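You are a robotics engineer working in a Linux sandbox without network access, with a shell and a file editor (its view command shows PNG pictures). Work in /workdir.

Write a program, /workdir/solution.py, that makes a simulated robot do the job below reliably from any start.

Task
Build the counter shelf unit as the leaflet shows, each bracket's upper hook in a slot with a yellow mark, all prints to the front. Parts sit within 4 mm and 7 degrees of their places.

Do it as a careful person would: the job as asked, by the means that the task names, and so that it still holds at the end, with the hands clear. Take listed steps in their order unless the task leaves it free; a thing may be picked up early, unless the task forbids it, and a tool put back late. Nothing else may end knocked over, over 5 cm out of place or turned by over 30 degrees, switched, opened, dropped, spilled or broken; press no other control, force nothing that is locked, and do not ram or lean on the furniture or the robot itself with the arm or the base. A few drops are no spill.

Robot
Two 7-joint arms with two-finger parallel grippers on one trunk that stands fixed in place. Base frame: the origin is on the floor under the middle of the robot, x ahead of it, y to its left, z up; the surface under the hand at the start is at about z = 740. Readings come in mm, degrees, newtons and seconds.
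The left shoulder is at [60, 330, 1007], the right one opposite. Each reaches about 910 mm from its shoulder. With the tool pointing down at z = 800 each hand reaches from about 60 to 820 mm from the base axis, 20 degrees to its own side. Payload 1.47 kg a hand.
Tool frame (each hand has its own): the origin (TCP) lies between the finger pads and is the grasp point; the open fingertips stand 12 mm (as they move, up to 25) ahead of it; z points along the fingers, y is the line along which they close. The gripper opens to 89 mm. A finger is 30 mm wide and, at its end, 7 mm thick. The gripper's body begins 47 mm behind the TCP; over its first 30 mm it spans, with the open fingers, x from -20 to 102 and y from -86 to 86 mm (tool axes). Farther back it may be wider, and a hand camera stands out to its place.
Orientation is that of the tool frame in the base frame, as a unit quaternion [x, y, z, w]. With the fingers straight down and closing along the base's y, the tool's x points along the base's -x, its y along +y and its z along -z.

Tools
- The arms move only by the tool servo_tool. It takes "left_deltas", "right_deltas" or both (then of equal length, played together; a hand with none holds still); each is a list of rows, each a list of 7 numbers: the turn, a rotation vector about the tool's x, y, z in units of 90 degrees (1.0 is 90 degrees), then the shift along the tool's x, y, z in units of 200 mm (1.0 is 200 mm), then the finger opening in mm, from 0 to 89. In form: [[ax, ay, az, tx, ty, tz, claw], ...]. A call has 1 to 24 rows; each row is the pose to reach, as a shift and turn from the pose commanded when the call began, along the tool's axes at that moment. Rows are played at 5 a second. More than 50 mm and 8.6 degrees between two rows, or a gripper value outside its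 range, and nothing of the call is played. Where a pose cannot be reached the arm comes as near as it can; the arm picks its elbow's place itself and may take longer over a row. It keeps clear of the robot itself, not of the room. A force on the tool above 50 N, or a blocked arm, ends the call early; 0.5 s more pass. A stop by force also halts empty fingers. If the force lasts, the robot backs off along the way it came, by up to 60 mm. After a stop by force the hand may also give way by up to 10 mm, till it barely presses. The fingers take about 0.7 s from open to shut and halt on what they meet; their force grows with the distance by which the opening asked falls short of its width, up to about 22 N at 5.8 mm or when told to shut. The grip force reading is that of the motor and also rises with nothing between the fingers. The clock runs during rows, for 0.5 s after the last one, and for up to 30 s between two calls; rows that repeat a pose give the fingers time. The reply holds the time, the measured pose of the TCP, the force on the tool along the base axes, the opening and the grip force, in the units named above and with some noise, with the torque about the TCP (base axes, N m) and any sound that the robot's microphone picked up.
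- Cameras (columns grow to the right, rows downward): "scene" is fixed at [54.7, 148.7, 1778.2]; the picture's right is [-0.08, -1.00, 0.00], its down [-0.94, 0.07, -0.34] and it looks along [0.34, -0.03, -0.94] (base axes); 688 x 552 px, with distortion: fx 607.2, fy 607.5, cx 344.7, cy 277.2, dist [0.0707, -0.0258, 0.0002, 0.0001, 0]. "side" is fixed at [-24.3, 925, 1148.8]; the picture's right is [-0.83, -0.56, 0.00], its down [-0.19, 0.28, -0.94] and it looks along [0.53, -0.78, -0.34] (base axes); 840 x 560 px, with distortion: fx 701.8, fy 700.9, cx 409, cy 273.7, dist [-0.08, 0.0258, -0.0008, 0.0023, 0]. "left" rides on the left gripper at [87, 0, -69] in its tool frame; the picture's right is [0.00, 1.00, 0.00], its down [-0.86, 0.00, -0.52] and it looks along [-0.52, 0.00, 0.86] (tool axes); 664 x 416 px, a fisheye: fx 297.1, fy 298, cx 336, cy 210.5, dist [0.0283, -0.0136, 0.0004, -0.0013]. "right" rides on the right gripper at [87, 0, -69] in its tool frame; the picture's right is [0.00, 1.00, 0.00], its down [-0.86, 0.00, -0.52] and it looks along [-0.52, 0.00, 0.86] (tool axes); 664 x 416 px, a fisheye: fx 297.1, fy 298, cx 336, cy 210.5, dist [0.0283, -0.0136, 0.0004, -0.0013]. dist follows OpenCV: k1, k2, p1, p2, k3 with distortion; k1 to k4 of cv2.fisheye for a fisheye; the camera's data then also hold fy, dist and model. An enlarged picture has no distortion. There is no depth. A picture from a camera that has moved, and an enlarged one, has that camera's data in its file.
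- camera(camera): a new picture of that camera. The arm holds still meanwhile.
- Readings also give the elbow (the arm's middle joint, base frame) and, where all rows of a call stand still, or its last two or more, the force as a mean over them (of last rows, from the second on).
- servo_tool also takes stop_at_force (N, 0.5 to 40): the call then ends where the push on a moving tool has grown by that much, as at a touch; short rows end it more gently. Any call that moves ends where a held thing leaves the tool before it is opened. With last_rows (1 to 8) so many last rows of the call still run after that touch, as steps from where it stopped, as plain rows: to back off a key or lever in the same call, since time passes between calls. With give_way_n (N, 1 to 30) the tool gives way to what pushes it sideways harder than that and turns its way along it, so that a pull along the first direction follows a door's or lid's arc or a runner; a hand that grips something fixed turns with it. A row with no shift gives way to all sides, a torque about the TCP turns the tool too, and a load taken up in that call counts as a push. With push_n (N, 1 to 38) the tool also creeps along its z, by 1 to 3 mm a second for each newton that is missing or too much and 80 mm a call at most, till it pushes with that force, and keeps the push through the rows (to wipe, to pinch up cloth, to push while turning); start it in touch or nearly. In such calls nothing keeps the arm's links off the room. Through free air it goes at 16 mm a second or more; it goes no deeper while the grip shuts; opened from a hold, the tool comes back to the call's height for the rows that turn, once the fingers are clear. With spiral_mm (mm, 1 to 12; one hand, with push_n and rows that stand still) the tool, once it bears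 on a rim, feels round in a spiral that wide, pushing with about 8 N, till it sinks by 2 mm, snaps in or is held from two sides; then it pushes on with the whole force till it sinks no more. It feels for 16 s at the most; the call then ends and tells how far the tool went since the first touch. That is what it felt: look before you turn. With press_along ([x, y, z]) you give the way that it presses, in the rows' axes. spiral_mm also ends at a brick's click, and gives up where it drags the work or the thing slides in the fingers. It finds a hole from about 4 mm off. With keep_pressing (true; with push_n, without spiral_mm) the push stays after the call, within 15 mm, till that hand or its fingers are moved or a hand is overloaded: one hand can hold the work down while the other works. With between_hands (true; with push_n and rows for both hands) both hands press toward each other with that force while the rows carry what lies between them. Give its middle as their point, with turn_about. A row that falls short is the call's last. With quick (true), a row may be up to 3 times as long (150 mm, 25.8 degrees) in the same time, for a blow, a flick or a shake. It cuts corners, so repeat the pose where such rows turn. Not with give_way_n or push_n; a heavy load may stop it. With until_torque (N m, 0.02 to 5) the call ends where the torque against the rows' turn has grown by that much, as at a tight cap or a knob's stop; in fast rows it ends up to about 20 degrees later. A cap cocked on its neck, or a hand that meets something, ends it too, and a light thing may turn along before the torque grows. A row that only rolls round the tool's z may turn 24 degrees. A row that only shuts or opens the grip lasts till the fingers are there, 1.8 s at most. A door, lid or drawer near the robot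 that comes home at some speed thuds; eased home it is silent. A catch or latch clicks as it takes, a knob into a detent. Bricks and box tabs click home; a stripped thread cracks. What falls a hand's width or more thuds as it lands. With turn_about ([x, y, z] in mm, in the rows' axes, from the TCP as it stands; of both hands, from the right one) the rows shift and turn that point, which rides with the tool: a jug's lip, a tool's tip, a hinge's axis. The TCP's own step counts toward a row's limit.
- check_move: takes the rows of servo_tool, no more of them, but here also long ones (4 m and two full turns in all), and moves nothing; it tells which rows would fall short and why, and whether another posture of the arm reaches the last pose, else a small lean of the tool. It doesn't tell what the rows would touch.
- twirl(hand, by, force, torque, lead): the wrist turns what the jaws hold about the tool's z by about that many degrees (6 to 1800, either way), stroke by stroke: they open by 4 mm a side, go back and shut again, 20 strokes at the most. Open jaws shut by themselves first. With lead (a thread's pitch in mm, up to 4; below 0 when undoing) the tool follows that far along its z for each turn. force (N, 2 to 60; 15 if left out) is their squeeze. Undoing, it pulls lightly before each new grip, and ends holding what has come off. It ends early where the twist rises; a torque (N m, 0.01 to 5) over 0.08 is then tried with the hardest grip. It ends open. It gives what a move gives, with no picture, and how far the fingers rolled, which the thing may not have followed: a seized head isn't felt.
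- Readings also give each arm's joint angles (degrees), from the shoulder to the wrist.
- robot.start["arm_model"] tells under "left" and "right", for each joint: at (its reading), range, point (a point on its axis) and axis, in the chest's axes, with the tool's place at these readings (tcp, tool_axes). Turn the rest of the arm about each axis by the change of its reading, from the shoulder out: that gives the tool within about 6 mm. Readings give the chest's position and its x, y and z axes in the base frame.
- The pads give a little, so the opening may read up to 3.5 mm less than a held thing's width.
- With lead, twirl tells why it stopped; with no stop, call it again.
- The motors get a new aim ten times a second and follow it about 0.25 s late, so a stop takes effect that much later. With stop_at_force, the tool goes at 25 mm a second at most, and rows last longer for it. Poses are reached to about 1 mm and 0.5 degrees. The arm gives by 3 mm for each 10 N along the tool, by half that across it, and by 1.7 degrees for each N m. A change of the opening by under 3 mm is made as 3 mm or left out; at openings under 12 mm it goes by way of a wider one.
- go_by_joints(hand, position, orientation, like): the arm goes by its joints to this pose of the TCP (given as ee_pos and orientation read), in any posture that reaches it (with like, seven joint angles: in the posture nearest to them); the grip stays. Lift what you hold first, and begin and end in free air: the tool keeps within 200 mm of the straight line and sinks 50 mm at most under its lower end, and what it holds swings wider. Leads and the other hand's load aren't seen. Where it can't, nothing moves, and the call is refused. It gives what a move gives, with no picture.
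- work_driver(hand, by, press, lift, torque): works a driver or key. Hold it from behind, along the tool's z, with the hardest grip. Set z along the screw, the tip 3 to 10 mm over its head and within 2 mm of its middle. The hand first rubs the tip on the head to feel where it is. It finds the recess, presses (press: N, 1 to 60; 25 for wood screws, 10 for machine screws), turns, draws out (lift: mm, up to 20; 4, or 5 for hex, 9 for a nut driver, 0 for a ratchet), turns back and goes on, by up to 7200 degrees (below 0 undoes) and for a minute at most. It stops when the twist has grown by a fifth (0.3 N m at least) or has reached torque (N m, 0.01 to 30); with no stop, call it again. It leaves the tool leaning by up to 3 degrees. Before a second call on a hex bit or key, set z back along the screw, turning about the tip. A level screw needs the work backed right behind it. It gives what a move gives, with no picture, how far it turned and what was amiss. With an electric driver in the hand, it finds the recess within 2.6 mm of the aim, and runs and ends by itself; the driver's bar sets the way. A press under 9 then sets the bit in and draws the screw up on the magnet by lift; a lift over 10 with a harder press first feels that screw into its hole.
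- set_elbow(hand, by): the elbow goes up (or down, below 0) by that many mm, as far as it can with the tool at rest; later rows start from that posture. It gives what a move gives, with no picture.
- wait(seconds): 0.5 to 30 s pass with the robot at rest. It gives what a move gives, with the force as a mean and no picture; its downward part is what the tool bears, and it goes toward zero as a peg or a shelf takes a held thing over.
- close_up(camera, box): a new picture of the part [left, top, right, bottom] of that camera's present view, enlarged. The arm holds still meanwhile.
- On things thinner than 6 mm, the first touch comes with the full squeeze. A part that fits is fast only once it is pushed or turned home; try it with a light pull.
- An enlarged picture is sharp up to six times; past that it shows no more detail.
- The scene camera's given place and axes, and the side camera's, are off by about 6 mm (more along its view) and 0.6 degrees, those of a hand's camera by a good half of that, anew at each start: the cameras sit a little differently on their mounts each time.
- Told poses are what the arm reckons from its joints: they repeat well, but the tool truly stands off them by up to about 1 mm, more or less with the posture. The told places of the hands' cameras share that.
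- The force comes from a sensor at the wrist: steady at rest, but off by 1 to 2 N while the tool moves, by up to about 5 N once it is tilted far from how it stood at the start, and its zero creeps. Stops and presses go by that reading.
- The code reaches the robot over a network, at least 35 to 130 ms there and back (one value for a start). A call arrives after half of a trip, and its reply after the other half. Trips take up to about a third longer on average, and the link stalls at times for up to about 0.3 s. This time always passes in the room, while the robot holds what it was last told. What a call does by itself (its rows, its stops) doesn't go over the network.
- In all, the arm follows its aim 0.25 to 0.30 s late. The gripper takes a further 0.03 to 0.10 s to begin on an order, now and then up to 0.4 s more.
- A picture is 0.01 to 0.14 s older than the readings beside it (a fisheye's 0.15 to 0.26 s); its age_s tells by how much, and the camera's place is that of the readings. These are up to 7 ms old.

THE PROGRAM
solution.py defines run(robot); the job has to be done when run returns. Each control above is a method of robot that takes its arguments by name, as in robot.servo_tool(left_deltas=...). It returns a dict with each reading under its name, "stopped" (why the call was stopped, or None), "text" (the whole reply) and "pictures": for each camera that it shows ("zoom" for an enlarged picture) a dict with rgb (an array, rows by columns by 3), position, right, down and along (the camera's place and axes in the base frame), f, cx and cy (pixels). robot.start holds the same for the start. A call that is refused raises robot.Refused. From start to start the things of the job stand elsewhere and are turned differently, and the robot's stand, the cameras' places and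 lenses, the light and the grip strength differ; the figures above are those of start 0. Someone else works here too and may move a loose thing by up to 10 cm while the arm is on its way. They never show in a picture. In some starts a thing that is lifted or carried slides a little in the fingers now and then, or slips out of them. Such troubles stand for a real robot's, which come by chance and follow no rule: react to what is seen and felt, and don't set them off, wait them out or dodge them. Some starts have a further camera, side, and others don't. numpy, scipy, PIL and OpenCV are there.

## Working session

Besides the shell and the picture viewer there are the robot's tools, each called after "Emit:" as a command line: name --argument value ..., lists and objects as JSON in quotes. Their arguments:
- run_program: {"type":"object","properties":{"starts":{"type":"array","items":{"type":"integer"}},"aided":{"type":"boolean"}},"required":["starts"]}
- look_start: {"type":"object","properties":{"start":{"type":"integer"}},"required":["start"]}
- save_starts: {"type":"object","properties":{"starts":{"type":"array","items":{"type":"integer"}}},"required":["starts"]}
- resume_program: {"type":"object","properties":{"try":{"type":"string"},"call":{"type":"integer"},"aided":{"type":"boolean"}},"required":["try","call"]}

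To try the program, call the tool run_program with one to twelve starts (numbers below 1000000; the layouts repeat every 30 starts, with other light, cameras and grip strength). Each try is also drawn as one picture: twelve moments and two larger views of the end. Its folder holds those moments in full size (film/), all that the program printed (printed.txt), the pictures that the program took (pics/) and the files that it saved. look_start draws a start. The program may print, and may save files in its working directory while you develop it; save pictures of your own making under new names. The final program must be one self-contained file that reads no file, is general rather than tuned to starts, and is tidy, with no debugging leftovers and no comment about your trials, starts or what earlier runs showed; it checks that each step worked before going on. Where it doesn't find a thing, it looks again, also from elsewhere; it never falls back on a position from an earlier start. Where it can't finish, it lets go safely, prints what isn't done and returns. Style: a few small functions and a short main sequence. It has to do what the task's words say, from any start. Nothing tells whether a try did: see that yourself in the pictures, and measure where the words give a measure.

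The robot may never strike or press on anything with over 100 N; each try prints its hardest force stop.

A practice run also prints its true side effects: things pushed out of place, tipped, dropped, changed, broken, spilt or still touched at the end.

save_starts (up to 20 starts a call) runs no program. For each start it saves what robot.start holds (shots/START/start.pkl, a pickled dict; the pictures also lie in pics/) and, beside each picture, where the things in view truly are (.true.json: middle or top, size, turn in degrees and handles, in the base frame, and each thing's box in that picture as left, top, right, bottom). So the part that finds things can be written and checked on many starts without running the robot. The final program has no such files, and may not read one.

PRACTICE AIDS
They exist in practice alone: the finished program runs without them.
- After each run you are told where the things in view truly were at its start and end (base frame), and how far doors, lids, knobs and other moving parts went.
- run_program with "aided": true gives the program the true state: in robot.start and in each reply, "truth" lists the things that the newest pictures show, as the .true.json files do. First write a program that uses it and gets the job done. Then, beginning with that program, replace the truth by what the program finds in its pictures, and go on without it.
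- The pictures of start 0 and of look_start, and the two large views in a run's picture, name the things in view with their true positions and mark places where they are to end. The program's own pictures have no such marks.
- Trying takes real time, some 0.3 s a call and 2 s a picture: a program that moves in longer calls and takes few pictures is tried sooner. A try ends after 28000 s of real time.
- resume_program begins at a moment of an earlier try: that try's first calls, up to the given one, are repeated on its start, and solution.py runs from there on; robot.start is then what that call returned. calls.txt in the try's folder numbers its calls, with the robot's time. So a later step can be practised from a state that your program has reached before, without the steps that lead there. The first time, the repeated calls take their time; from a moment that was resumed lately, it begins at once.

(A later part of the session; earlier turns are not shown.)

```bash
cd /workdir && cat src/a_head.py src/b_shapes.py
```

```text
"""Build the counter shelf unit of the leaflet.

Every part is found with the hand cameras by fitting its edges, taken, carried along a
checked path, felt into its place and looked at again.  Lengths are in mm, angles in degrees.
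Poses are 4 x 4 matrices; a part's own x runs along it, y to its back and z up.
"""
import functools
import itertools

import cv2
import numpy as np
from numpy.linalg import inv, norm
from scipy.optimize import least_squares
from scipy.spatial import KDTree
from scipy.spatial.transform import Rotation

TABLE = 740.0
UP = np.array([0.0, 0.0, 1.0])
FOUND = 0.42            # the share of its edges that a thing must show
RANDOM = np.random.default_rng(0)


class Trouble(Exception):
    """A step did not work."""


class Lost(Trouble):
    """A thing is not where it was thought to be."""


# ---------------------------------------------------------------- poses

def pose(x=0.0, y=0.0, z=0.0, rx=0.0, ry=0.0, rz=0.0):
    """A shift and a rotation vector as a matrix."""
    matrix = np.eye(4)
    matrix[:3, :3] = cv2.Rodrigues(np.radians([rx, ry, rz]))[0]
    matrix[:3, 3] = x, y, z
    return matrix


def vector(matrix):
    """The six numbers that pose() takes."""
    return np.r_[matrix[:3, 3], Rotation.from_matrix(matrix[:3, :3]).as_rotvec(degrees=True)]


def frame(origin, axes):
    matrix = np.eye(4)
    matrix[:3, :3] = np.transpose(axes)
    matrix[:3, 3] = origin
    return matrix


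def apply(matrix, points):
    return np.asarray(points, float) @ matrix[:3, :3].T + matrix[:3, 3]


def unit(v):
    return v / (norm(v, axis=-1, keepdims=True) + 1e-9)


def heading(v):
    return np.degrees(np.arctan2(v[1], v[0]))


def wrapped(angle):
    return (angle + 180) % 360 - 180


# ---------------------------------------------------------------- shapes

def box(x, y, z):
    """A box from its three ranges; a single number is a range about zero."""
    return np.transpose([(-r, r) if np.isscalar(r) else sorted(r) for r in (x, y, z)]).astype(float)


def gaps(points, boxes):
    """About how far each point lies outside the nearest of the boxes; below zero inside one."""
    return np.maximum(boxes[:, 0] - points[:, None], points[:, None] - boxes[:, 1]).max(-1).min(-1)


def loop(*corners):
    return [(a, b) for a, b in zip(corners, corners[1:] + corners[:1])]


def rim(x, y, z):
    """The edges of a level rectangle."""
    (x0, y0, _), (x1, y1, _) = box(x, y, 0)
    return loop((x0, y0, z), (x1, y0, z), (x1, y1, z), (x0, y1, z))


def wires(x, y, z):
    """The twelve edges of a box."""
    low, high = rim(x, y, z[0]), rim(x, y, z[1])
    return low + high + [(a[0], b[0]) for a, b in zip(low, high)]


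def about(middle, half):
    return middle - half, middle + half


def plate(outline, half):
    """The edges of an upright plate with an outline in x and z."""
    faces = [loop(*[(x, y, z) for x, z in outline]) for y in (-half, half)]
    return faces[0] + faces[1] + [(a[0], b[0]) for a, b in zip(*faces)]


class Shape:
    """Boxes that hide and obstruct, and edges, cut into short pieces, that show in pictures."""

    def __init__(self, blocks=(), boxes=(), edges=(), piece=3.0):
        self.boxes = np.array([box(*b) for b in (*blocks, *boxes)])
        pieces = []
        for a, b in [*edges, *(e for block in blocks for e in wires(*block))]:
            stops = np.linspace(a, b, max(1, round(norm(np.subtract(b, a)) / piece)) + 1)
            pieces += zip(stops[:-1], stops[1:])
        self.edges = np.array(pieces)
        self.bounds = np.array([self.boxes[:, 0].min(0), self.boxes[:, 1].max(0)])


class Thing:
    """A part of some kind at some pose; match tells how well the pictures bore that out."""

    def __init__(self, kind, place):
        self.kind, self.shape, self.pose = kind, SHAPES[kind], place
        self.match, self.inspected, self.marks = 0.0, False, np.zeros(len(SLOTS))

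    def middle(self):
        return apply(self.pose, self.shape.bounds.mean(0))

    def corners(self, margin=0.0):
        return apply(self.pose, list(itertools.product(*(self.shape.bounds + [[-margin], [margin]]).T)))


def fingertip(opening):
    return 25.5 - 13 * (opening / 89) ** 2


def finger_boxes(opening):
    """The fingers and the palm in the tool's frame."""
    tip, gap = fingertip(opening), opening / 2
    links = [(15.5, gap, 7.5, (tip - 40, tip)), (8, gap, 14, (tip - 40, tip - 9)), (15, gap, 19, (tip - 50, tip - 39)),
             (13, 0.6 * gap, 0.4 * gap + 32, (-47, tip - 48)), (7, gap, 59 - 0.38 * gap, (-75, tip - 57))]
    return np.array([box(27, 51, (-77, -46))]
                    + [box(x, (s * y, s * (y + thick)), z) for x, y, thick, z in links for s in SIDES])


BODY = np.array([box(34, 51, (-150, -77)), box((-59, -34), 18, (-119, -79)), box(42, 42, (-290, -150)),
                 box((73, 103), 22, (-80, -65)), box((73, 110), 22, (-99, -77)), box((34, 85), 12, (-125, -90))])
CAMERA = frame((87, 0, -69), [(0, 1, 0), (-0.8555, 0, -0.5178), (-0.5178, 0, 0.8555)])
POST, POST_TOP, FLOOR = 105.0, 232.0, 8.0       # sockets from the middle, an upright's length, a socket's floor
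SLOTS = 60.0 + 22.0 * np.arange(8)              # the slots' middles over an upright's foot
SIDES = (-1, 1)
BRACKET = [(-87.5, 0), (-7.5, 0), (-5.3, -2.2), (-5.3, -6), (0, -6), (0, -7), (7, -7), (9, -9), (9, -19.3),
           (3.5, -19.3), (3.5, -13.8), (0, -13.8), (0, -29), (7, -29), (9, -31), (9, -41.3), (3.5, -41.3),
           (3.5, -35.8), (0, -35.8), (0, -41.8), (-12, -41.8), (-87.5, -12)]


def channel(x, y, floor):
    """Boxes and edges of a funnel-mouthed channel with the given outer ranges."""
    (x0, y0, _), (x1, y1, _) = box(x, y, 0)
    mouth = floor + 15.6
    slot = rim((x0 + 3.4, x1 - 3.4), (y0 + 3.4, y1 - 3.4), mouth - 3)
    walls = [(x, (y0, y0 + 1)), (x, (y1 - 1, y1)), ((x0, x0 + 1), y), ((x1 - 1, x1), y)]
    return [(x, y, (floor, mouth - 3))] + [(*wall, (floor, mouth)) for wall in walls], rim(x, y, mouth) + slot


def base_shape():
    boxes, edges = channel(99.8, about(-104.9, 5.15), 19.2)
    blocks = [(90, 7.7, (3, 43))] + [(about(s * POST, 14.85), 14.85, (3, 43)) for s in SIDES]
    edges += rim(124.6, (-112.5, -17.4), 19) + [e for s in SIDES for e in rim(about(s * POST, 10.2), 10.2, 43)]
    return Shape(blocks, boxes + [(124.6, (-112.5, -17.4), (0, 19)), (125, (-114, 16), (0, 3))], edges)


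def upright_shape():
    lips = [((s * 10, s * 17), (t * 2.4, t * 5), (40, POST_TOP)) for s in SIDES for t in SIDES]
    slots = [e for z in SLOTS for e in loop(*[(x, -10, z + h) for x, h in ((-2.5, -8), (2.5, -8), (2.5, 8), (-2.5, 8))])]
    return Shape([(10, 10, (0, POST_TOP)), *lips], edges=rim(7.35, 7.35, POST_TOP) + slots, piece=4.0)


def shelf_shape():
    boxes, edges = [(111.4, 45.8, (0, 14.6))], []
    for x, y in [(99.8, (-45.8, -36))] + [(about(s * 35, 5.05), (-36, 41)) for s in SIDES]:
        boxes, edges = (a + b for a, b in zip((boxes, edges), channel(x, y, 14.5)))
    edges += [((s * 111.4, -45.8, 0), (s * 111.4, 45.8, 0)) for s in SIDES] + rim(111.4, 45.8, 14.6)
    return Shape([(99.9, (42.9, 45.9), (14.6, 33.8))], boxes, edges)


def header_shape():
    feet = [(about(s * POST, r), r, z) for s in SIDES for r, z in ((10, (12, 17)), (6.5, (0, 12)))]
    return Shape([(120, 2, (17, 72)), *feet])


def leaflet_shape():
    """An A3 sheet that leans back by 30 degrees, with the lines between its pictures."""
    def spot(x, up):
        return x, up * 0.5, up * 0.866

    edges = [(spot(x, 17), spot(x, 273)) for x in (-200, -100, 0, 100, 200)]
    edges += [(spot(-200, up), spot(200, up)) for up in (17, 102, 188, 273)]
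    edges += loop(spot(-210, 8), spot(210, 8), spot(210, 305), spot(-210, 305))
    return Shape((), [(210, (up * 0.5 + 1, 155), (0, up * 0.866)) for up in range(20, 310, 15)], edges, 12.0)


SHAPES = {
    "leaflet": leaflet_shape(), "plate rack": Shape([(150.3, 105, (0, 17.5))], piece=6.0),
    "small rack": Shape([(126, 57.7, (0, 22))], piece=6.0), "holder": Shape([(122.2, 25, (0, 18.3))], piece=6.0),
    "base": base_shape(), "upright": upright_shape(), "shelf": shelf_shape(), "header": header_shape(),
    "fence": Shape([(94.5, 1.5, (0, 30))]), "panel": Shape([(93.5, 1.5, (0, 97))]), "divider": Shape([(33, 1.5, (0, 40))], piece=2.0),
    "bracket": Shape(edges=plate(BRACKET, 1.5), piece=2.0, boxes=[
        ((x, -5.3), 1.5, (z, 0)) for x, z in ((-87.5, -12), (-68, -19.5), (-49, -27), (-30, -34.5))]
        + [((-12, 0), 1.5, (-41.8, -6)), ((0, 9), 1.5, (-19.3, -7)), ((0, 9), 1.5, (-41.3, -29))]),
}
```

```bash
cd /workdir && cat src/c_fit.py
```

```text
# ---------------------------------------------------------------- pictures and edge fitting

class View:
    """A picture of a hand camera.  Blocks are the poses and boxes of whatever the hands put in its way."""

    def __init__(self, picture, hand, tool, blocks):
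        self.picture, self.hand, self.tool, self.blocks = picture, hand, tool, blocks

    def rgb(self):
        return cv2.GaussianBlur(self.picture["rgb"].astype(np.float32), (0, 0), 0.7)

    def camera(self, mount=None):
        """The camera's pose, corrected for how it really sits on the hand."""
        return self.tool @ CAMERA @ pose(*(self.hand.mount if mount is None else mount))

    def project(self, points, mount=None):
        return pixels(self.picture, apply(inv(self.camera(mount)), points))

    def sees(self, points, things):
        """Which points lie in the picture, hidden neither by the things nor by the hand."""
        camera = self.camera()
        local = apply(inv(camera), points)
        size = np.array(self.picture["rgb"].shape[1::-1])
        spots = pixels(self.picture, local)
        seen = (unit(local)[:, 2] > 0.48) & ((spots > 4) & (spots < size - 5)).all(1)
        for place, boxes in [(t.pose, t.shape.boxes) for t in things] + self.blocks:
            back = inv(place)
            seen[seen] = ~crosses(apply(back, camera[:3, 3]), apply(back, points[seen]), boxes)
        return seen

    def sample(self, image, spots):
        spots = spots.astype(np.float32)
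        return cv2.remap(image, spots[..., 0], spots[..., 1], cv2.INTER_LINEAR, None, cv2.BORDER_REPLICATE)


def pixels(lens, local):
    """Where points in the camera's own axes lie in its picture."""
    flat = local[..., :2] / np.maximum(local[..., 2:], 1e-3)
    if lens.get("model") == "fisheye":
        radius = norm(flat, axis=-1, keepdims=True) + 1e-9
        angle = np.arctan(radius)
        flat = flat / radius * angle * np.polyval([*lens["dist"][::-1], 1], angle ** 2)
    return flat * [lens["f"], lens.get("fy", lens["f"])] + [lens["cx"], lens["cy"]]


def crosses(eye, points, boxes):
    """Whether the line from the eye to each point passes through one of the boxes."""
    enter, leave = 0, 1
    for rays, low, high in zip((points - eye + 1e-9).T, (boxes[:, 0] + 0.15 - eye).T, (boxes[:, 1] - 0.15 - eye).T):
        low, high = low[:, None] / rays, high[:, None] / rays
        enter, leave = np.maximum(enter, np.minimum(low, high)), np.minimum(leave, np.maximum(low, high))
    return (enter < leave).any(0)


class Probe:
    """The edges that a picture shows across the visible edges of a thing's model."""

    def __init__(self, view, thing, others, spread):
        ends = apply(thing.pose, thing.shape.edges)
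        seen = view.sees(ends.mean(1), [thing, *others])
        span = np.diff(view.project(ends), axis=1)[:, 0]
        keep = np.flatnonzero(seen & (norm(span, axis=1) > 0.8))
        keep = keep[np.linspace(0, len(keep) - 1, min(len(keep), 500)).astype(int)]
        self.view, self.count, self.points = view, len(keep), thing.shape.edges[keep].mean(1)
        self.normals = unit(span[keep]) @ [[0, 1], [-1, 0]]
        self.spots = view.project(apply(thing.pose, self.points))
        self.slopes = np.stack([self.moved(thing.pose @ pose(*step)) for step in np.eye(6) * 0.1], 1) * 10
        if self.count:
            self.scale = np.median(norm(self.slopes[:, :3], axis=1))
            self.reach = int(np.clip(2.8 * norm(self.slopes * spread, axis=1).max(), 8, 150))
            self.find_edges(span[keep])

    def moved(self, place):
        """How far each model point moves across its edge, in pixels."""
        return ((self.view.project(apply(place, self.points)) - self.spots) * self.normals).sum(1)

    def find_edges(self, span):
        steps = np.arange(-self.reach - 2, self.reach + 3)[:, None]
        lines = self.spots[:, None] + steps * self.normals[:, None]
        along = unit(span) * np.clip(norm(span, axis=1), 6, 16)[:, None]
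        rgb = np.stack([self.view.sample(self.view.rgb, lines + k * along[:, None]) for k in np.linspace(-0.5, 0.5, 5)])
        change = rgb[:, :, 2:] - rgb[:, :, :-2]
        change = (norm(change.mean(0), axis=-1) - 0.5 * norm(change.std(0), axis=-1)).clip(0)
        before, here, after = change[:, :-2], change[:, 1:-1], change[:, 2:]
        contrast = here / (rgb.mean((0, 3))[:, 2:-2] + 30)
        peak = (here > before) & (here >= after) & (contrast > 0.012)
        self.strength = np.where(peak, contrast / (contrast + 0.08), 0).astype(np.float32)
        self.offset = steps[2:-2, 0] + np.where(peak, (after - before) / (2 * (2 * here - before - after) + 1e-9), 0)

    def score(self, steps, slack):
        """For each of many small steps of the thing, how well its edges then lie on the picture's."""
        width = max(0.8, slack * self.scale)
        near = self.strength.copy()
        for k in range(1, min(int(2.5 * width) + 1, self.reach)):
            faded = self.strength * np.exp(-0.5 * (k / width) ** 2)
            near[:, k:] = np.maximum(near[:, k:], faded[:, :-k])
            near[:, :-k] = np.maximum(near[:, :-k], faded[:, k:])
        near -= 0.7 * cv2.blur(near, (int(10 * width) | 1, 1))
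        columns = np.float32(self.slopes) @ np.float32(steps.T) + np.float32(self.reach)
        rows = np.repeat(np.arange(self.count, dtype=np.float32)[:, None], len(steps), 1)
        return np.float32(self.share) @ cv2.remap(near, columns, rows, cv2.INTER_NEAREST, None, cv2.BORDER_REPLICATE)

    def nearest(self, expected, slack):
        """The offset of the edge that best answers each model point, and its weight."""
        width = max(0.9, slack * self.scale)
        merit = self.strength * np.exp(-0.5 * ((self.offset - expected[:, None]) / width) ** 2)
        best = np.arange(self.count), merit.argmax(1)
        return self.offset[best], merit[best]


def weigh(probes, spread):
    """Share out the say among the model points: more to those that few others can stand in for."""
    slopes = np.vstack([p.slopes / p.scale for p in probes]) * spread
    leverage = (slopes @ inv(slopes.T @ slopes + 2 * np.eye(6)) * slopes).sum(1)
    shares = np.minimum(leverage, 0.2) + 2 / len(leverage)
    for p, share in zip(probes, np.split(shares / shares.sum(), np.cumsum([p.count for p in probes]))):
        p.share = share


def search(probes, prior, spread):
    """The step of the thing, within about the spread of the prior step, that suits the pictures best."""
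    slopes = np.vstack([p.slopes * spread / p.scale * np.sqrt(p.share)[:, None] for p in probes])
    _, sway, axes = np.linalg.svd(slopes, full_matrices=False)
    expected = axes @ (prior / spread)
    steps, slack = RANDOM.normal(size=(2000, 6)) + expected, max(0.25 * sway[0], 0.8)
    steps[:100] = 0
    while True:
        merit = sum(p.score(steps @ axes * spread, slack) for p in probes) - 0.004 * ((steps - expected) ** 2).sum(1)
        best = steps[np.argsort(-merit)[:50]]
        if slack < 0.2:
            return best[0] @ axes * spread
        dice = RANDOM.random((1000, 6))
        noise = np.where(dice < 0.08, 1.3, (dice < 0.4) * np.minimum(slack / (sway + 1e-6), 0.5))
        steps = np.vstack([best, np.repeat(best, 20, 0) + RANDOM.normal(size=(1000, 6)) * noise])
        slack *= 0.75


def settle(probes, prior, spread):
    """Least squares on the nearest edges; prior is the step that leads back to the expected state."""
    step = np.zeros(len(spread))
    for slack in (0.6, 0.5, 0.4, 0.3, 0.3, 0.3):
        matrix, right = np.diag(spread ** -2.0), prior / spread ** 2
        for p in probes:
            offset, weight = p.nearest(p.slopes @ step, slack)
            weight = 0.15 * weight / (0.5 + 0.4 * p.scale) ** 2
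            matrix, right = matrix + (p.slopes.T * weight) @ p.slopes, right + p.slopes.T @ (weight * offset)
        step = np.linalg.solve(matrix, right)
    return step


def fit(thing, views, others, spread):
    """A copy of the thing, moved onto its edges in the views, with the share of them that were found."""
    spread = np.maximum(np.array(spread, float), 1e-3)
    found = Thing(thing.kind, thing.pose)
    for method, reach in ((search, spread), (search, spread), (settle, spread.clip(0, 0.5)), (settle, spread.clip(0, 0.5))):
        probes = [p for p in (Probe(view, found, others, reach) for view in views) if p.count >= 6]
        if not probes:
            return found
        weigh(probes, spread)
        step = method(probes, vector(inv(found.pose) @ thing.pose), spread)
        found.pose = found.pose @ pose(*step)
    found.match = float(sum(p.nearest(p.slopes @ step, 0.4)[1] @ p.share for p in probes))
    return found


def locate(thing, views, others, spread):
    """Fit a thing where it is expected, or much farther off if the views clearly say so."""
    best = fit(thing, views, others, spread)
    for wider in (5, 10, 10):
        far = fit(thing, views, others, np.multiply(spread, wider))
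        best = far if far.match > best.match + 0.06 else best
        if best.match > FOUND + 0.05:
            break
    return best


def calibrate(hand, base, views, others):
    """Fit the seat of a hand's camera together with the pose of the base, which lies level on the table."""
    level = pose(*base.pose[:2, 3], TABLE, rz=heading(base.pose[:2, 0]))
    points, state = apply(inv(base.pose), base.corners()), np.zeros(12)
    spread = np.array([10, 10, 1, 0.1, 0.1, 3, 3.5, 3.5, 4, 0.35, 0.35, 0.35])

    def misfit(state):
        corners = apply(level @ pose(*state[:6]), points)
        errors = [(view.project(corners, state[6:]) - spot) / view.picture["f"] / 0.004 for view, spot in zip(views, spots)]
        return np.r_[np.ravel([e / np.sqrt(1 + norm(e) / 2) for e in errors]), state / spread]

    base.pose = level
    for shift, turn, tries in ((12, 1.0, 3), (5, 0.7, 2), (2, 0.4, 1)):
        fits = [[fit(base, [view], others, (shift, shift, 0.4 * shift, 0.4, 0.4, turn)) for _ in range(tries)] for view in views]
        spots = [view.project(max(found, key=lambda t: t.match).corners()) for view, found in zip(views, fits)]
        state = least_squares(misfit, state).x
        base.pose, hand.mount = level @ pose(*state[:6]), state[6:]
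```

```bash
cd /workdir && cat src/d_hand.py src/e_plan.py
```

```text
# ---------------------------------------------------------------- the hands

def tool_pose(position, camera_side, lean=0.0):
    """Fingers down, the camera toward a compass angle; lean swings the fingers toward the camera's side."""
    return pose(*position, rz=camera_side) @ pose(ry=-lean) @ pose(rx=180)


class Turn:
    """The way from one orientation to another: about the vertical, the short way plus whole turns."""

    def __init__(self, start, goal, turns=0):
        *_, z, w = Rotation.from_matrix(goal[:3, :3] @ start[:3, :3].T).as_quat()
        self.start, self.twist = start, wrapped(2 * np.degrees(np.arctan2(z, w))) + 360 * turns
        self.swing = vector(pose(rz=-self.twist) @ goal @ inv(start))[3:]
        self.angle = abs(self.twist) + norm(self.swing)

    def path(self, stops, step):
        """Poses along straight lines between stops, each a position and a share of the turn."""
        rows = []
        for a, b in zip(stops, stops[1:]):
            count = int(max(norm(b[:3] - a[:3]) / step, abs(b[3] - a[3]) * self.angle / 7.5)) + 1
            rows += list(np.linspace(a, b, count + 1)[1:])
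        rows = np.array(rows)
        turned = (Rotation.from_rotvec(rows[:, 3:] * [0, 0, self.twist], degrees=True)
                  * Rotation.from_rotvec(rows[:, 3:] * self.swing, degrees=True))
        path = np.tile(np.eye(4), (len(rows), 1, 1))
        path[:, :3, :3], path[:, :3, 3] = turned.as_matrix() @ self.start[:3, :3], rows[:, :3]
        return path


def glide(start, goal, step=45.0, turns=0):
    return Turn(start, goal, turns).path([np.r_[start[:3, 3], 0], np.r_[goal[:3, 3], 1]], step)


class Hand:
    """One arm with its gripper and camera."""

    POSTURE = [15, -7, -52, 87, -6, 92, 2]      # the joints at home

    def __init__(self, robot, name):
        self.robot, self.name = robot, name
        self.side = 1 if name == "left" else -1
        self.shoulder = np.add(robot.start["chest position"], robot.start["arm_model"][name]["point"][0])
        self.lens = robot.start["pictures"][name]
        self.mount, self.claw, self.load, self.grasp = np.zeros(6), 89.0, None, None
        self.home = tool_pose((400, self.side * 640, 1180), self.side * 40, 5)
        self.mate, self.shunned = None, []
        self.read(robot.start)

    def call(self, control, **arguments):
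        reply = getattr(self.robot, control)(**arguments)
        for hand in sorted((self, self.mate), key=lambda h: bool(h.load)):
            hand.read(reply)

    def read(self, reply):
        reading = {key[len(self.name) + 1:]: value for key, value in reply.items() if key.startswith(self.name)}
        self.pose = frame(reading["ee_pos"], Rotation.from_quat(reading["orientation"]).as_matrix().T)
        self.force, self.opening = np.array(reading["force"]), reading["opening"]
        self.joints, self.elbow, self.stopped = reading["joint angles"], reading["elbow"], reply["stopped"]
        if self.load and (self.opening < self.grasp.width / 2 or "left the tool" in (self.stopped or "")):
            kind, self.load = self.load.kind, None
            raise Lost(f"the {kind} slipped from the fingers")

    def posture(self, path):
        """For each pose, with the elbow up: wrist, elbow, stretch of the arm, bend and spin of the wrist."""
        path = np.reshape(path, (-1, 4, 4))
        along = path[:, :3, 2]
        heel = path[:, :3, 3] - 247 * along - self.shoulder
        forearm = unit(heel)
        for _ in range(3):
            out = unit(forearm - (forearm * along).sum(1, keepdims=True) * along)
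            wrist = heel - 76 * out
            stretch, ahead = norm(wrist, axis=1, keepdims=True), unit(wrist)
            above = unit(UP - ahead[:, 2:] * ahead)
            slope = np.arccos(np.clip((stretch ** 2 + 351 ** 2 - 298 ** 2) / (2 * 351 * stretch), -1, 1))
            forearm = np.cos(slope + 0.22) * ahead - np.sin(slope + 0.22) * above
        elbow = wrist - 351 * (np.cos(slope) * ahead - np.sin(slope) * above)
        bend = np.degrees(np.arccos((forearm * along).sum(1).clip(-1, 1)))
        spin = np.degrees(np.arctan2((out * path[:, :3, 1]).sum(1), (out * path[:, :3, 0]).sum(1)))
        return wrist + self.shoulder, elbow + self.shoulder, stretch[:, 0], bend, spin

    def play(self, path, claw=None, **options):
        """Go through the poses; False if the robot stopped or fell short."""
        self.claw = self.claw if claw is None else claw
        for first in range(0, len(path), 24):
            steps = [vector(inv(self.pose) @ p) for p in path[first:first + 24]]
            rows = [[*(s[3:] / 90), *(s[:3] / 200), self.claw] for s in steps]
            self.call("servo_tool", **{self.name + "_deltas": rows}, **options)
            short = vector(inv(self.pose) @ path[first:first + 24][-1])
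            if self.stopped or norm(short[:3]) > 4 or norm(short[3:]) > 1:
                return False
        return True

    def move(self, goal, step=45.0, **options):
        return self.play(glide(self.pose, goal, step), **options)

    def shift(self, by, step=45.0, **options):
        return self.move(pose(*by) @ self.pose, step, **options)

    def close_in(self, goal, point=(0, 0, 0), tolerance=0.3):
        """Correct the pose until a point in the tool's frame is where the goal puts it."""
        for attempt in range(7):
            off = apply(goal, point) - apply(self.pose, point)
            if attempt < 2 and norm(vector(inv(goal) @ self.pose)[3:]) > 0.4:
                self.move(goal)
            elif norm(off) > tolerance:
                self.shift(off)
            else:
                break
        if norm(apply(goal, point) - apply(self.pose, point)) > 3:
            raise Trouble("the arm cannot get there")

    def held(self):
        """What the hand holds, in the base frame."""
        return [Thing(self.load.kind, self.pose @ self.load.pose)] if self.load else []

    def points(self):
        """The skin of the hand and of what it holds, in the tool's frame."""
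        if not self.load:
            return bare_hand(self.claw)
        return np.vstack([bare_hand(self.grasp.width), apply(self.load.pose, skin(self.load.shape.boxes))])

    def grip(self, claw):
        self.play([self.pose] * 2, claw)

    def raise_elbow(self):
        _, elbow, _, _, spin = self.posture(self.pose)
        if elbow[0, 2] - self.elbow[2] > 35 and abs(spin[0]) < 155:
            self.call("set_elbow", hand=self.name, by=float(elbow[0, 2] - self.elbow[2]))

    def untwist(self):
        """At home, get back into the usual posture if the arm has wound itself into another."""
        if np.abs(np.subtract(self.joints, self.POSTURE)).max() > 75:
            print("  untwist", self.name, self.joints)  #D
            self.call("go_by_joints", hand=self.name, position=self.home[:3, 3].tolist(),
                      orientation=Rotation.from_matrix(self.home[:3, :3]).as_quat().tolist(), like=self.POSTURE)

    def look(self, at=None):
        """A picture at rest: the whole view, or a close-up that takes in the given points."""
        self.call("wait", seconds=0.5)
        if at is None:
            picture = self.robot.camera(camera=self.name)["pictures"][self.name]
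        else:
            size = np.array(self.lens["rgb"].shape[1::-1])
            spots = pixels(self.lens, apply(inv(self.pose @ CAMERA @ pose(*self.mount)), at))
            low, high = np.clip(spots.min(0) - 6, 0, size), np.clip(spots.max(0) + 6, 0, size)
            half = np.minimum(max(50, (high - low).max() / 2), size / 2)
            middle = np.clip((low + high) / 2, half, size - half)
            frame_box = [int(v) for v in (*(middle - half), *(middle + half))]
            picture = self.robot.close_up(camera=self.name, box=frame_box)["pictures"]["zoom"]
        return self.view(self.pose, picture)

    def view(self, tool, picture=None):
        """The view from a pose, past the hand's own fingers and load and past the other hand."""
        blocks = [(tool, finger_boxes(self.opening))] + ([(tool @ self.load.pose, self.load.shape.boxes)] if self.load else [])
        blocks.append((self.mate.pose, np.vstack([BODY, finger_boxes(self.mate.opening)])))
        return View(picture or self.lens, self, tool, blocks)


# ---------------------------------------------------------------- keeping clear

def skin(boxes, spacing=9.0):
    """Points all over the faces of the boxes."""
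    points = []
    for low, high in boxes:
        axes = [np.linspace(a, b, int((b - a) / spacing) + 2) for a, b in zip(low, high)]
        grid = np.stack(np.meshgrid(*axes), -1).reshape(-1, 3)
        points.append(grid[((grid == low) | (grid == high)).any(1)])
    return np.vstack(points)


LIMB = skin([box(42, 42, 42)], 14)


class Relief:
    """How high the things stand over each spot of the table, widened by a few margins."""

    MARGINS, CELL, CORNER = (3, 10, 24), 2.0, np.array([-100.0, -900.0])

    def __init__(self, things, area, floor, afloat):
        """Outside the area, where nothing is known, things are taken to stand tall.  Afloat are points in the air."""
        blocks = [apply(t.pose, list(itertools.product(*block.T))) for t in things for block in t.shape.boxes]
        heights, known = np.full((900, 650), TABLE, np.float32), np.zeros((900, 650), np.uint8)
        for corners in sorted(blocks, key=lambda c: c[:, 2].max()):
            cv2.fillConvexPoly(heights, self.outline(corners), float(corners[:, 2].max()))
        cv2.fillConvexPoly(known, self.outline(area), 1)
        heights = np.maximum(heights, np.where(cv2.dilate(known, np.ones((61, 61))), 0, TABLE + 170)).clip(floor).astype(np.float32)
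        discs = [cv2.getStructuringElement(cv2.MORPH_ELLIPSE, (m | 1, m | 1)) for m in self.MARGINS]
        self.layers = np.stack([cv2.dilate(heights, disc) + m for disc, m in zip(discs, self.MARGINS)])
        self.afloat = None if afloat is None else KDTree(afloat)

    def outline(self, points):
        return cv2.convexHull(np.rint((points[:, :2] - self.CORNER) / self.CELL).astype(np.int32))

    def headroom(self, points):
        """For each margin, how high the points are above it."""
        x, y = np.moveaxis(np.rint((points[..., :2] - self.CORNER) / self.CELL).astype(int), -1, 0)
        return points[..., 2] - self.layers[:, y.clip(0, 899), x.clip(0, 649)]

    def crowding(self, points):
        """For each row of points, how many of the margins it breaks."""
        broken = (self.headroom(points) < 0).any(-1)
        if self.afloat:
            broken |= self.afloat.query(points, distance_upper_bound=40)[0].min(-1) < np.c_[list(self.MARGINS)] + 10
        return broken.sum(0)


@functools.cache
def bare_hand(claw, spared=4):
    """The skin of a hand, without so much of the fingertips."""
    fingers = skin(finger_boxes(claw), 7)
    return np.vstack([skin(BODY), fingers[fingers[:, 2] < fingertip(claw) - spared]])


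def strain(hand, path):
    """How awkward the poses are for the arm: 0 easy, 1 just possible."""
    wrist, _, stretch, bend, _ = hand.posture(path)
    path = np.reshape(path, (-1, 4, 4))
    links = np.stack([wrist, *(path[:, :3, 3] - back * path[:, :3, 2] for back in (80, 247))])
    gap = norm(links[..., :2] - hand.shoulder[:2] * [1, -1], axis=-1).min(0)
    return np.max([(stretch - 560) / 78, (215 - stretch) / 50, (45 - bend) / 25, (bend - 130) / 25, (260 - gap) / 60, 0 * gap], 0)


def skeleton(hand, path):
    """For each pose, points along the arm from the shoulder to the fingers."""
    path = np.reshape(path, (-1, 4, 4))
    wrist, elbow = hand.posture(path)[:2]
    joints = np.stack([0 * wrist + hand.shoulder, elbow, wrist, path[:, :3, 3] - 247 * path[:, :3, 2], path[:, :3, 3]], 1)
    return np.concatenate([joints[:, 1:] + share * (joints[:, :-1] - joints[:, 1:]) for share in (0, 0.25, 0.5, 0.75)], 1)


def arm_gap(hand, path, mate_path):
    """For each pose, how near the arm comes to the other arm at any of that one's poses."""
    return norm(skeleton(hand, path)[:, :, None] - skeleton(hand.mate, mate_path).reshape(-1, 3), axis=-1).min((1, 2))


def crowding(hand, path, points, relief):
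    """How many margins the hand and the forearm break at each pose."""
    path = np.reshape(path, (-1, 4, 4))
    wrist, elbow = hand.posture(path)[:2]
    limb = np.concatenate([(wrist + k * (elbow - wrist))[:, None] + LIMB for k in (0, 0.2, 0.4)], 1)
    body = points @ path[:, :3, :3].transpose(0, 2, 1) + path[:, None, :3, 3]
    return relief.crowding(np.concatenate([body, limb], 1))


def winding(hand, path):
    """The wrist's spin along a path that starts where the hand is."""
    spin = np.unwrap(hand.posture([hand.pose, *path])[4], period=360)
    return spin + 360 * np.round((hand.side * hand.joints[6] - spin[0]) / 360)


def route(hand, goal, relief):
    """A short path to the goal that the arm can follow and that keeps clear of all things."""
    points, ends = hand.points(), (np.r_[hand.pose[:3, 3], 0], np.r_[goal[:3, 3], 1])
    turn = min((Turn(hand.pose, goal, k) for k in (0, -1, 1)),
               key=lambda t: max(abs(winding(hand, t.path(ends, 45))[-1]), 185))
    limit = max(1.0, *strain(hand, [hand.pose, goal])) + 0.03
    berth = min(220, *arm_gap(hand, [hand.pose, goal], hand.mate.pose)) - 5

    def cost(stops):
        path = turn.path([ends[0], *stops, ends[1]], 22)
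        spin = np.abs(winding(hand, path))
        awkward = (strain(hand, path) - limit).clip(0).sum() + (spin - max(185, spin[0], spin[-1])).clip(0).sum() / 20
        awkward += (berth - arm_gap(hand, path, hand.mate.pose)).clip(0).sum() / 50
        broken = crowding(hand, path, points, relief)
        broken[0] = min(broken[0], 2)
        return 22 * len(path) + np.array([0, 40, 400, 1e4])[broken].sum() + (1e4 + 1e3 * awkward) * (awkward > 0)

    top = max(ends[0][2], ends[1][2])
    tries = [np.array([[*ends[0][:2], top + up, 0], [*ends[1][:2], top + up, 1]]) for up in (0, 40, 90, 160, 240)]
    tries = [np.linspace(*ends, 4)[1:3]] + tries
    ranked = sorted(((cost(stops), k) for k, stops in enumerate(tries)))
    for attempt in range(400):
        best = tries[ranked[0][1]]
        if ranked[0][0] < 22 * len(turn.path([ends[0], *best, ends[1]], 22)) + 100 + 5 * attempt:
            break
        stops = tries[ranked[RANDOM.integers(min(4, len(ranked)))][1]]
        stops = stops + RANDOM.normal(size=(2, 4)) * [1, 1, 0.6, 0.004] * RANDOM.choice([15, 50, 120])
        tries.append(stops.clip([180, -620, TABLE, 0], [900, 640, 1300, 1]))
        ranked = sorted(ranked + [(cost(tries[-1]), len(tries) - 1)])
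    if ranked[0][0] >= 1e4:
        raise Trouble("no free path")
    return turn.path([ends[0], *tries[ranked[0][1]], ends[1]], 45)
```

```bash
cd /workdir && cat src/f_find.py
```

```text
# ---------------------------------------------------------------- finding parts on the table

PARTS = {"shelf": 2, "panel": 2, "fence": 3, "divider": 4, "bracket": 4, "header": 1, "upright": 2}
RACKS = {"plate rack": 1, "small rack": 1, "holder": 1}
TINTS = {"base": (-1.5, 0, 1), "upright": (-1.5, 0, 0.7), "shelf": (-6, 0, 6.3), "header": (-2, 3, -1), "fence": (-1, 3, -2),
         "panel": (-1, 0, 2), "divider": (-2, 0, 2), "bracket": (1.5, -2.5, 1), **dict.fromkeys(RACKS, (3, 0, -3))}

# How parts rest: length and width of a level section, its heights over the table, the part's pose under its middle
STANCES = {
    "base": [(240, 18, [41], pose())],
    "upright": [(21, 21, [70, 100, 150, 200, 225], pose())],
    "shelf": [(223, 92, [15], pose())],
    "fence": [(190, 3, [33], pose(z=6))],
    "panel": [(187, 3, [100], pose(z=6))],
    "divider": [(66, 3, [41], pose(z=4))],
    "bracket": [(82, 3, [44], pose(46.4, 0, 46))],
    "header": [(240, 4, [70], pose(z=4)), (240, 55, [15], pose(0, 44, 12, rx=90)), (240, 55, [15], pose(0, -44, 12, rx=-90))],
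    "plate rack": [(300, 210, [18], pose())], "small rack": [(252, 115, [22], pose())], "holder": [(244, 50, [18], pose())],
}


def likeness(view, kind):
    """For each pixel, how much more of a part's colour it has than the table, up to 1, and how well it is lit."""
    table = view.project(np.mgrid[230:850:15, -450:520:15, TABLE:TABLE + 1].reshape(3, -1).T).astype(int)
    shown = np.zeros(view.rgb.shape[:2], np.uint8)
    shown[tuple(table.clip(0, np.subtract(shown.shape[::-1], 1)).T[::-1])] = 1
    colours = np.log(view.rgb + 0.1 * np.median(view.rgb) + 2)
    colours -= np.median(colours[shown * uncovered(view, []) > 0], 0)
    light = (0.1 + cv2.blur(np.float32(colours[..., 0] > -0.5), (65, 65))) ** 3
    return np.tanh(colours @ np.float32(TINTS[kind])).clip(-0.1), light


def uncovered(view, things):
    """A mask of the picture without its rim, the fingers and the things."""
    mask, lens = np.zeros(view.rgb.shape[:2], np.uint8), view.picture
    cv2.circle(mask[4:-4, 4:-4], (int(lens["cx"]), int(lens["cy"])), int(1.07 * lens["f"]), 1, -1)
    for place, boxes in [*view.blocks[:-1], *((t.pose, t.shape.boxes) for t in things)]:
        for low, high in boxes:
            spots = view.project(apply(place, skin([(low - 2, high + 2)], 30)))
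            cv2.fillConvexPoly(mask, cv2.convexHull(np.int32(spots)), 0)
    return mask


class Atlas:
    """Survey pictures thrown onto level planes, where whatever has that height coincides in all of them."""

    CELL, HALF, MIDDLE = 3.0, 210, (530, 90)

    def __init__(self, views, kind, masked=()):
        self.layers = []
        for view in views:
            like, light = likeness(view, kind)
            weight = light * uncovered(view, masked)
            self.layers.append((view, np.dstack([like * weight, weight])))

    def plane(self, height):
        """How much each spot at a height over the table looks like the part.  Near views count most."""
        steps = np.arange(-self.HALF, self.HALF) * self.CELL
        x, y = np.meshgrid(steps + self.MIDDLE[0], steps + self.MIDDLE[1])
        points, total = np.dstack([x, y, np.full_like(x, TABLE + height)]), np.float32([0, 0.2])
        for view, layer in self.layers:
            far = np.float32(norm(points - view.camera()[:3, 3], axis=-1, keepdims=True))
            total = total + view.sample(layer, view.project(points)) * (500 / far.clip(380)) ** 4
        return total[..., 0] / total[..., 1]

    def guesses(self, length, width, heights, count):
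        """The frames on the table in which a rectangle of the part's colour stands out most, with scores."""
        tint = np.mean([self.plane(height) for height in heights], 0)
        found = []
        for yaw in np.arange(0, 180, max(2, 500 // length)):
            turn = cv2.getRotationMatrix2D((self.HALF, self.HALF), float(yaw), 1)
            score = standing_out(cv2.warpAffine(tint, turn, tint.shape), round(length / self.CELL), round(width / self.CELL))
            for row, column in np.argwhere((score == cv2.dilate(score, np.ones((7, 7)))) & (score > 0.06)):
                place = pose(*self.MIDDLE, TABLE, rz=yaw)
                place[:3, 3] = apply(place, [(column - self.HALF) * self.CELL, (row - self.HALF) * self.CELL, 0])
                if 205 < place[0, 3] < 900 and -420 < place[1, 3] < 620:
                    found.append((score[row, column], place))
        best = []
        for score, place in sorted(found, key=lambda f: -f[0]):
            if len(best) < count and all(np.any(np.abs(apply(inv(b), place[:3, 3])[:2]) > (length / 2 + 8, width / 2 + 12))
                                         for _, b in best):
                best.append((score, place))
        return best


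def standing_out(image, length, width):
    """By how much a rectangle about each pixel exceeds its four borders."""
    third = cv2.blur(image, (length // 3 | 1, width | 1))
    thirds = [np.roll(third, k * (length // 3), 1) for k in (-1, 0, 1)]
    side, end = cv2.blur(image, (length | 1, 3)), cv2.blur(image, (3, width | 1))
    borders = [np.roll(side, s * (width // 2 + 3), 0) for s in SIDES] + [np.roll(end, s * (length // 2 + 3), 1) for s in SIDES]
    worst = np.max([np.minimum(*pair) for pair in itertools.combinations(borders, 2)] if width > 6 else borders, 0)
    return (np.mean(thirds, 0) + np.min(thirds, 0) - np.mean(borders, 0) - worst) / 2


def hiders(thing, things):
    """What may hide a thing: all the others, but for another guess at the same thing."""
    return [t for t in things if t.kind != thing.kind or norm(t.middle() - thing.middle()) > 12]


def at_rest(thing):
    """Whether a thing stands or lies on the table in one of its usual ways."""
    return any(norm(thing.pose[2, :3] - stance[2, :3]) < 0.13 and abs(thing.pose[2, 3] - TABLE - stance[2, 3]) < 6
               for *_, stance in STANCES[thing.kind])


def leeway(thing, shift, turn):
    """How far off a loose thing may be, in its own axes."""
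    if not at_rest(thing):
        size = np.diff(thing.shape.bounds, axis=0)[0]
        return np.r_[shift, shift, shift, np.minimum(np.degrees(2 * shift / np.sqrt(size @ size - size ** 2)), 3 * shift)]
    upward = np.abs(thing.pose[2, :3]) > 0.8
    rise, lean = {"header": (5, 3), "panel": (0.7, (2.5, 0.3, 1)), "fence": (0.7, (1.5, 0.3, 1)),
                  "divider": (0.7, (1.5, 0.4, 1)), "bracket": (0.7, (1.5, 0.7, 1))}.get(thing.kind, (0.7, 0.3))
    return np.r_[np.where(upward, rise, shift), np.where(upward, turn, lean)]


def nearest_views(views, thing, count):
    points = apply(thing.pose, skin([thing.shape.bounds], 40))
    return sorted(views, key=lambda v: -v.sees(points, []).mean() ** 2 / norm(v.camera()[:3, 3] - thing.middle()))[:count]


def overlap(a, b):
    """Whether the middle of either thing lies within the other."""
    return any(gaps(apply(inv(t.pose), [u.middle()]), t.shape.bounds[None])[0] < 8 for t, u in ((a, b), (b, a)))


def rivals(a, b):
    """Whether two things cannot both be there."""
    return overlap(a, b) and (a.kind == b.kind or at_rest(a) and at_rest(b) and (a.kind in RACKS) == (b.kind in RACKS))


def best_apart(found, count, known):
    """Of things with their merits, the best few that are good enough and lie clear of each other and of those known."""
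    chosen = []
    for merit, thing in sorted(found, key=lambda f: -f[0]):
        if merit > 0.5 and not any(rivals(thing, other) for other in known + chosen):
            chosen.append(thing)
            thing.merit = merit  #D
    return chosen[:count]


def find_resting(views, kind, count, known):
    """Things of a kind that rest in the usual way, with their merits; the search goes on until so many are sure."""
    atlas, found = Atlas(views, kind), []
    guesses = [(rank, score, place, stance) for *section, stance in STANCES[kind]
               for rank, (score, place) in enumerate(atlas.guesses(*section, count + 14))]
    for rank, score, place, stance in sorted(guesses, key=lambda g: g[0]):
        if rank > count + 1 and len(best_apart([f for f in found if f[0] > 0.6], count, known)) == count:
            break
        for turn in range(0, 360, {"upright": 45, "base": 180, "shelf": 180, "bracket": 180, "header": 180}.get(kind, 360)):
            guess = Thing(kind, place @ pose(rz=turn) @ stance)
            if not any(rivals(guess, other) for other in known):
                spread = leeway(guess, 7, 12) if kind == "upright" else leeway(guess, 4, 2)
                thing = fit(guess, nearest_views(views, guess, 5), hiders(guess, known), spread)
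                found.append((thing.match + 0.5 * score, thing))
    return found


def stencil(kind):
    """Points on a part's middle plane, from its middle: the first half on the part, the second half just round it."""
    low, high = SHAPES[kind].bounds
    flat = np.arange(3) != (high - low).argmin()
    points = RANDOM.uniform(low - 10, high + 10, (4000, 3))
    gap = gaps(points[:, flat], SHAPES[kind].boxes[..., flat])
    return (np.vstack([points[(gap < -0.5) & (gap > -18)][:90], points[(gap > 3) & (gap < 10)][:90]]) - (low + high) / 2) * flat


def climb(score, middles, turns):
    """Improve many poses by small random steps, and drop the worst of them as it goes.  Gives them best first."""
    merit, count = score(middles, turns), len(middles)
    for stage in range(150):
        size = RANDOM.choice([0.15, 0.4, 1.0], (len(merit), 1)) * 0.99 ** stage
        moved = middles + RANDOM.normal(size=middles.shape) * 14 * size
        turned = Rotation.from_rotvec(RANDOM.normal(size=middles.shape) * 0.45 * size).as_matrix() @ turns
        tried = score(moved, turned)
        better = tried > merit
        middles[better], turns[better], merit[better] = moved[better], turned[better], tried[better]
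        keep = np.argsort(-merit)[:int(count * 0.985 ** stage)]
        middles, turns, merit = middles[keep], turns[keep], merit[keep]
    return zip(merit, middles, turns)


def stray_guesses(atlas, kind, relief, count):
    """Poses, resting anyhow on the known things, in which a part's outline stands out in colour; with scores."""
    step, points = np.array([atlas.CELL, atlas.CELL, 6.0]), stencil(kind)
    corner = np.r_[np.subtract(atlas.MIDDLE, atlas.HALF * atlas.CELL), TABLE]
    volume = np.dstack([np.float16(atlas.plane(height).T) for height in np.arange(48) * step[2]])

    def score(middles, turns):
        spots = points @ turns.transpose(0, 2, 1) + middles[:, None]
        cells = np.int16((spots - corner) / step + 0.5).clip(0, np.subtract(volume.shape, 1))
        on, beside = np.split(np.float32(volume[cells[..., 0], cells[..., 1], cells[..., 2]]), 2, 1)
        body = spots[:, :len(points) // 2]
        hover = relief.headroom(body[:, ::2])[0].min(1) - np.ptp(SHAPES[kind].bounds, axis=0).min() / 2
        unlikely = 0.006 * hover.clip(0) + 0.02 * (TABLE - body[..., 2].min(1)).clip(0) + (middles[:, 0] < 210)
        return on.mean(1) - 0.5 * on.std(1) - beside.mean(1) - unlikely

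    spots = RANDOM.uniform((210, -420, TABLE), (900, 620, TABLE + 280), (400000, 3))
    odds = np.float64(volume[tuple(np.int16((spots - corner) / step).T)]).clip(0.02) ** 3
    odds *= np.exp(-np.abs(relief.headroom(spots)[0]) / 40)
    best = []
    for merit, middle, turn in climb(score, RANDOM.choice(spots, 3000, p=odds / odds.sum()), Rotation.random(3000, RANDOM).as_matrix()):
        guess = Thing(kind, frame(middle, turn.T) @ pose(*-SHAPES[kind].bounds.mean(0)))
        if len(best) < count and all(distance(guess, other) > 18 for _, other in best):
            best.append((merit, guess))
    return best


def distance(a, b):
    """How far apart the bounds of two things lie, whichever way round they are."""
    return norm(a.corners()[:, None] - b.corners(), axis=-1).min(1).max()


def flips(kind):
    """The turns that bring a part's bounds onto themselves; those of the first half keep its top up."""
    middle = pose(*SHAPES[kind].bounds.mean(0))
    return [middle @ pose(ry=over) @ pose(rz=turn) @ inv(middle)
            for over in (0, 180) for turn in range(0, 360, 90 if kind == "upright" else 180)]


def find_strays(views, kind, count, known):
    """Things of a kind that lie anyhow, with their merits."""
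    alike = [t for t in known if t.kind == "leaflet" or unit(np.array(TINTS[t.kind])) @ unit(np.array(TINTS[kind])) > 0.8]
    relief, found = Relief(known, apply(pose(550, 100), rim(450, 800, 0))[:, 0], TABLE, None), []
    for score, guess in stray_guesses(Atlas(views, kind, alike), kind, relief, count + 7):
        near = nearest_views(views, guess, 5)
        tries = [Thing(kind, guess.pose @ flip) for flip in flips(kind)]
        thing = max((fit(t, near, known, leeway(t, 7, 3)) for t in tries), key=lambda t: t.match)
        thing = fit(thing, near, known, leeway(thing, 3, 2))
        found.append((thing.match + 0.3 * score, thing))
        print("   stray", kind, "%.2f %.2f" % (score, thing.match), guess.middle().round(), thing.middle().round())  #D
    return found


def find_leaflet(views, base, known):
    seeds = [pose(base.middle()[0] + x, base.middle()[1] + y, TABLE, rz=-90) for x in (130, 180, 230) for y in (-70, 0, 70)]
    views = sorted(views, key=lambda v: norm(v.camera()[:3, 3] - seeds[4][:3, 3]))[:3]
    return max((fit(Thing("leaflet", seed), views, known, (25, 20, 1, 0.3, 0.3, 3)) for seed in seeds), key=lambda t: t.match)


# The face that carries a print or marks: its points along the part, across it, and half the part's thickness
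FACES = {"fence": (np.arange(-92, 92, 0.7), np.arange(18, 28.5, 0.7), 1.5),
         "header": (np.arange(-110, 110, 0.7), np.arange(25, 65, 0.7), 2.0),
         "upright": (np.arange(50, 225, 0.7), np.arange(-8, 8.1, 0.7), 10.0)}


def face_colours(thing, view, others):
    """The log colours of a thing's front in a picture, and which of them show."""
    along, across, half = FACES[thing.kind]
    x, z = np.meshgrid(along, across)[::-1 if thing.kind == "upright" else 1]
    points = apply(thing.pose, np.dstack([x, np.full_like(x, -half), z]))
    seen = view.sees(points.reshape(-1, 3), [thing, *others]).reshape(x.shape)
    facing = unit(thing.middle() - view.camera()[:3, 3]) @ thing.pose[:3, 1]
    colours = cv2.GaussianBlur(view.sample(view.rgb, view.project(points)), (0, 0), 1.3)
    return np.log(colours + 0.05 * np.median(view.rgb) + 2), seen & (facing > 0.2)


def printed(thing, views, others):
    """Above zero if the pictures show a print or marks where the thing should have them, below if they show none."""
    strengths = []
    for view in views if thing.kind in FACES else ():
        colours, seen = face_colours(thing, view, others)
        if seen.mean() > 0.4:
            strengths.append(np.percentile(norm(colours - cv2.blur(colours, (35, 1)), axis=-1)[seen], 90))
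    return 1.5 * np.clip(np.mean(strengths) - 0.26, -0.2, 0.2) if strengths else 0.0


def yellowness(post, view, others):
    """How yellow the front of an upright shows round each slot."""
    colours, seen = face_colours(post, view, others)
    yellow = colours @ [0.5, 0.5, -1]
    yellow = (yellow - np.median(yellow)) * seen
    return np.array([np.percentile(yellow[:, np.abs(FACES["upright"][0] - z) < 9], 85) for z in SLOTS])
```

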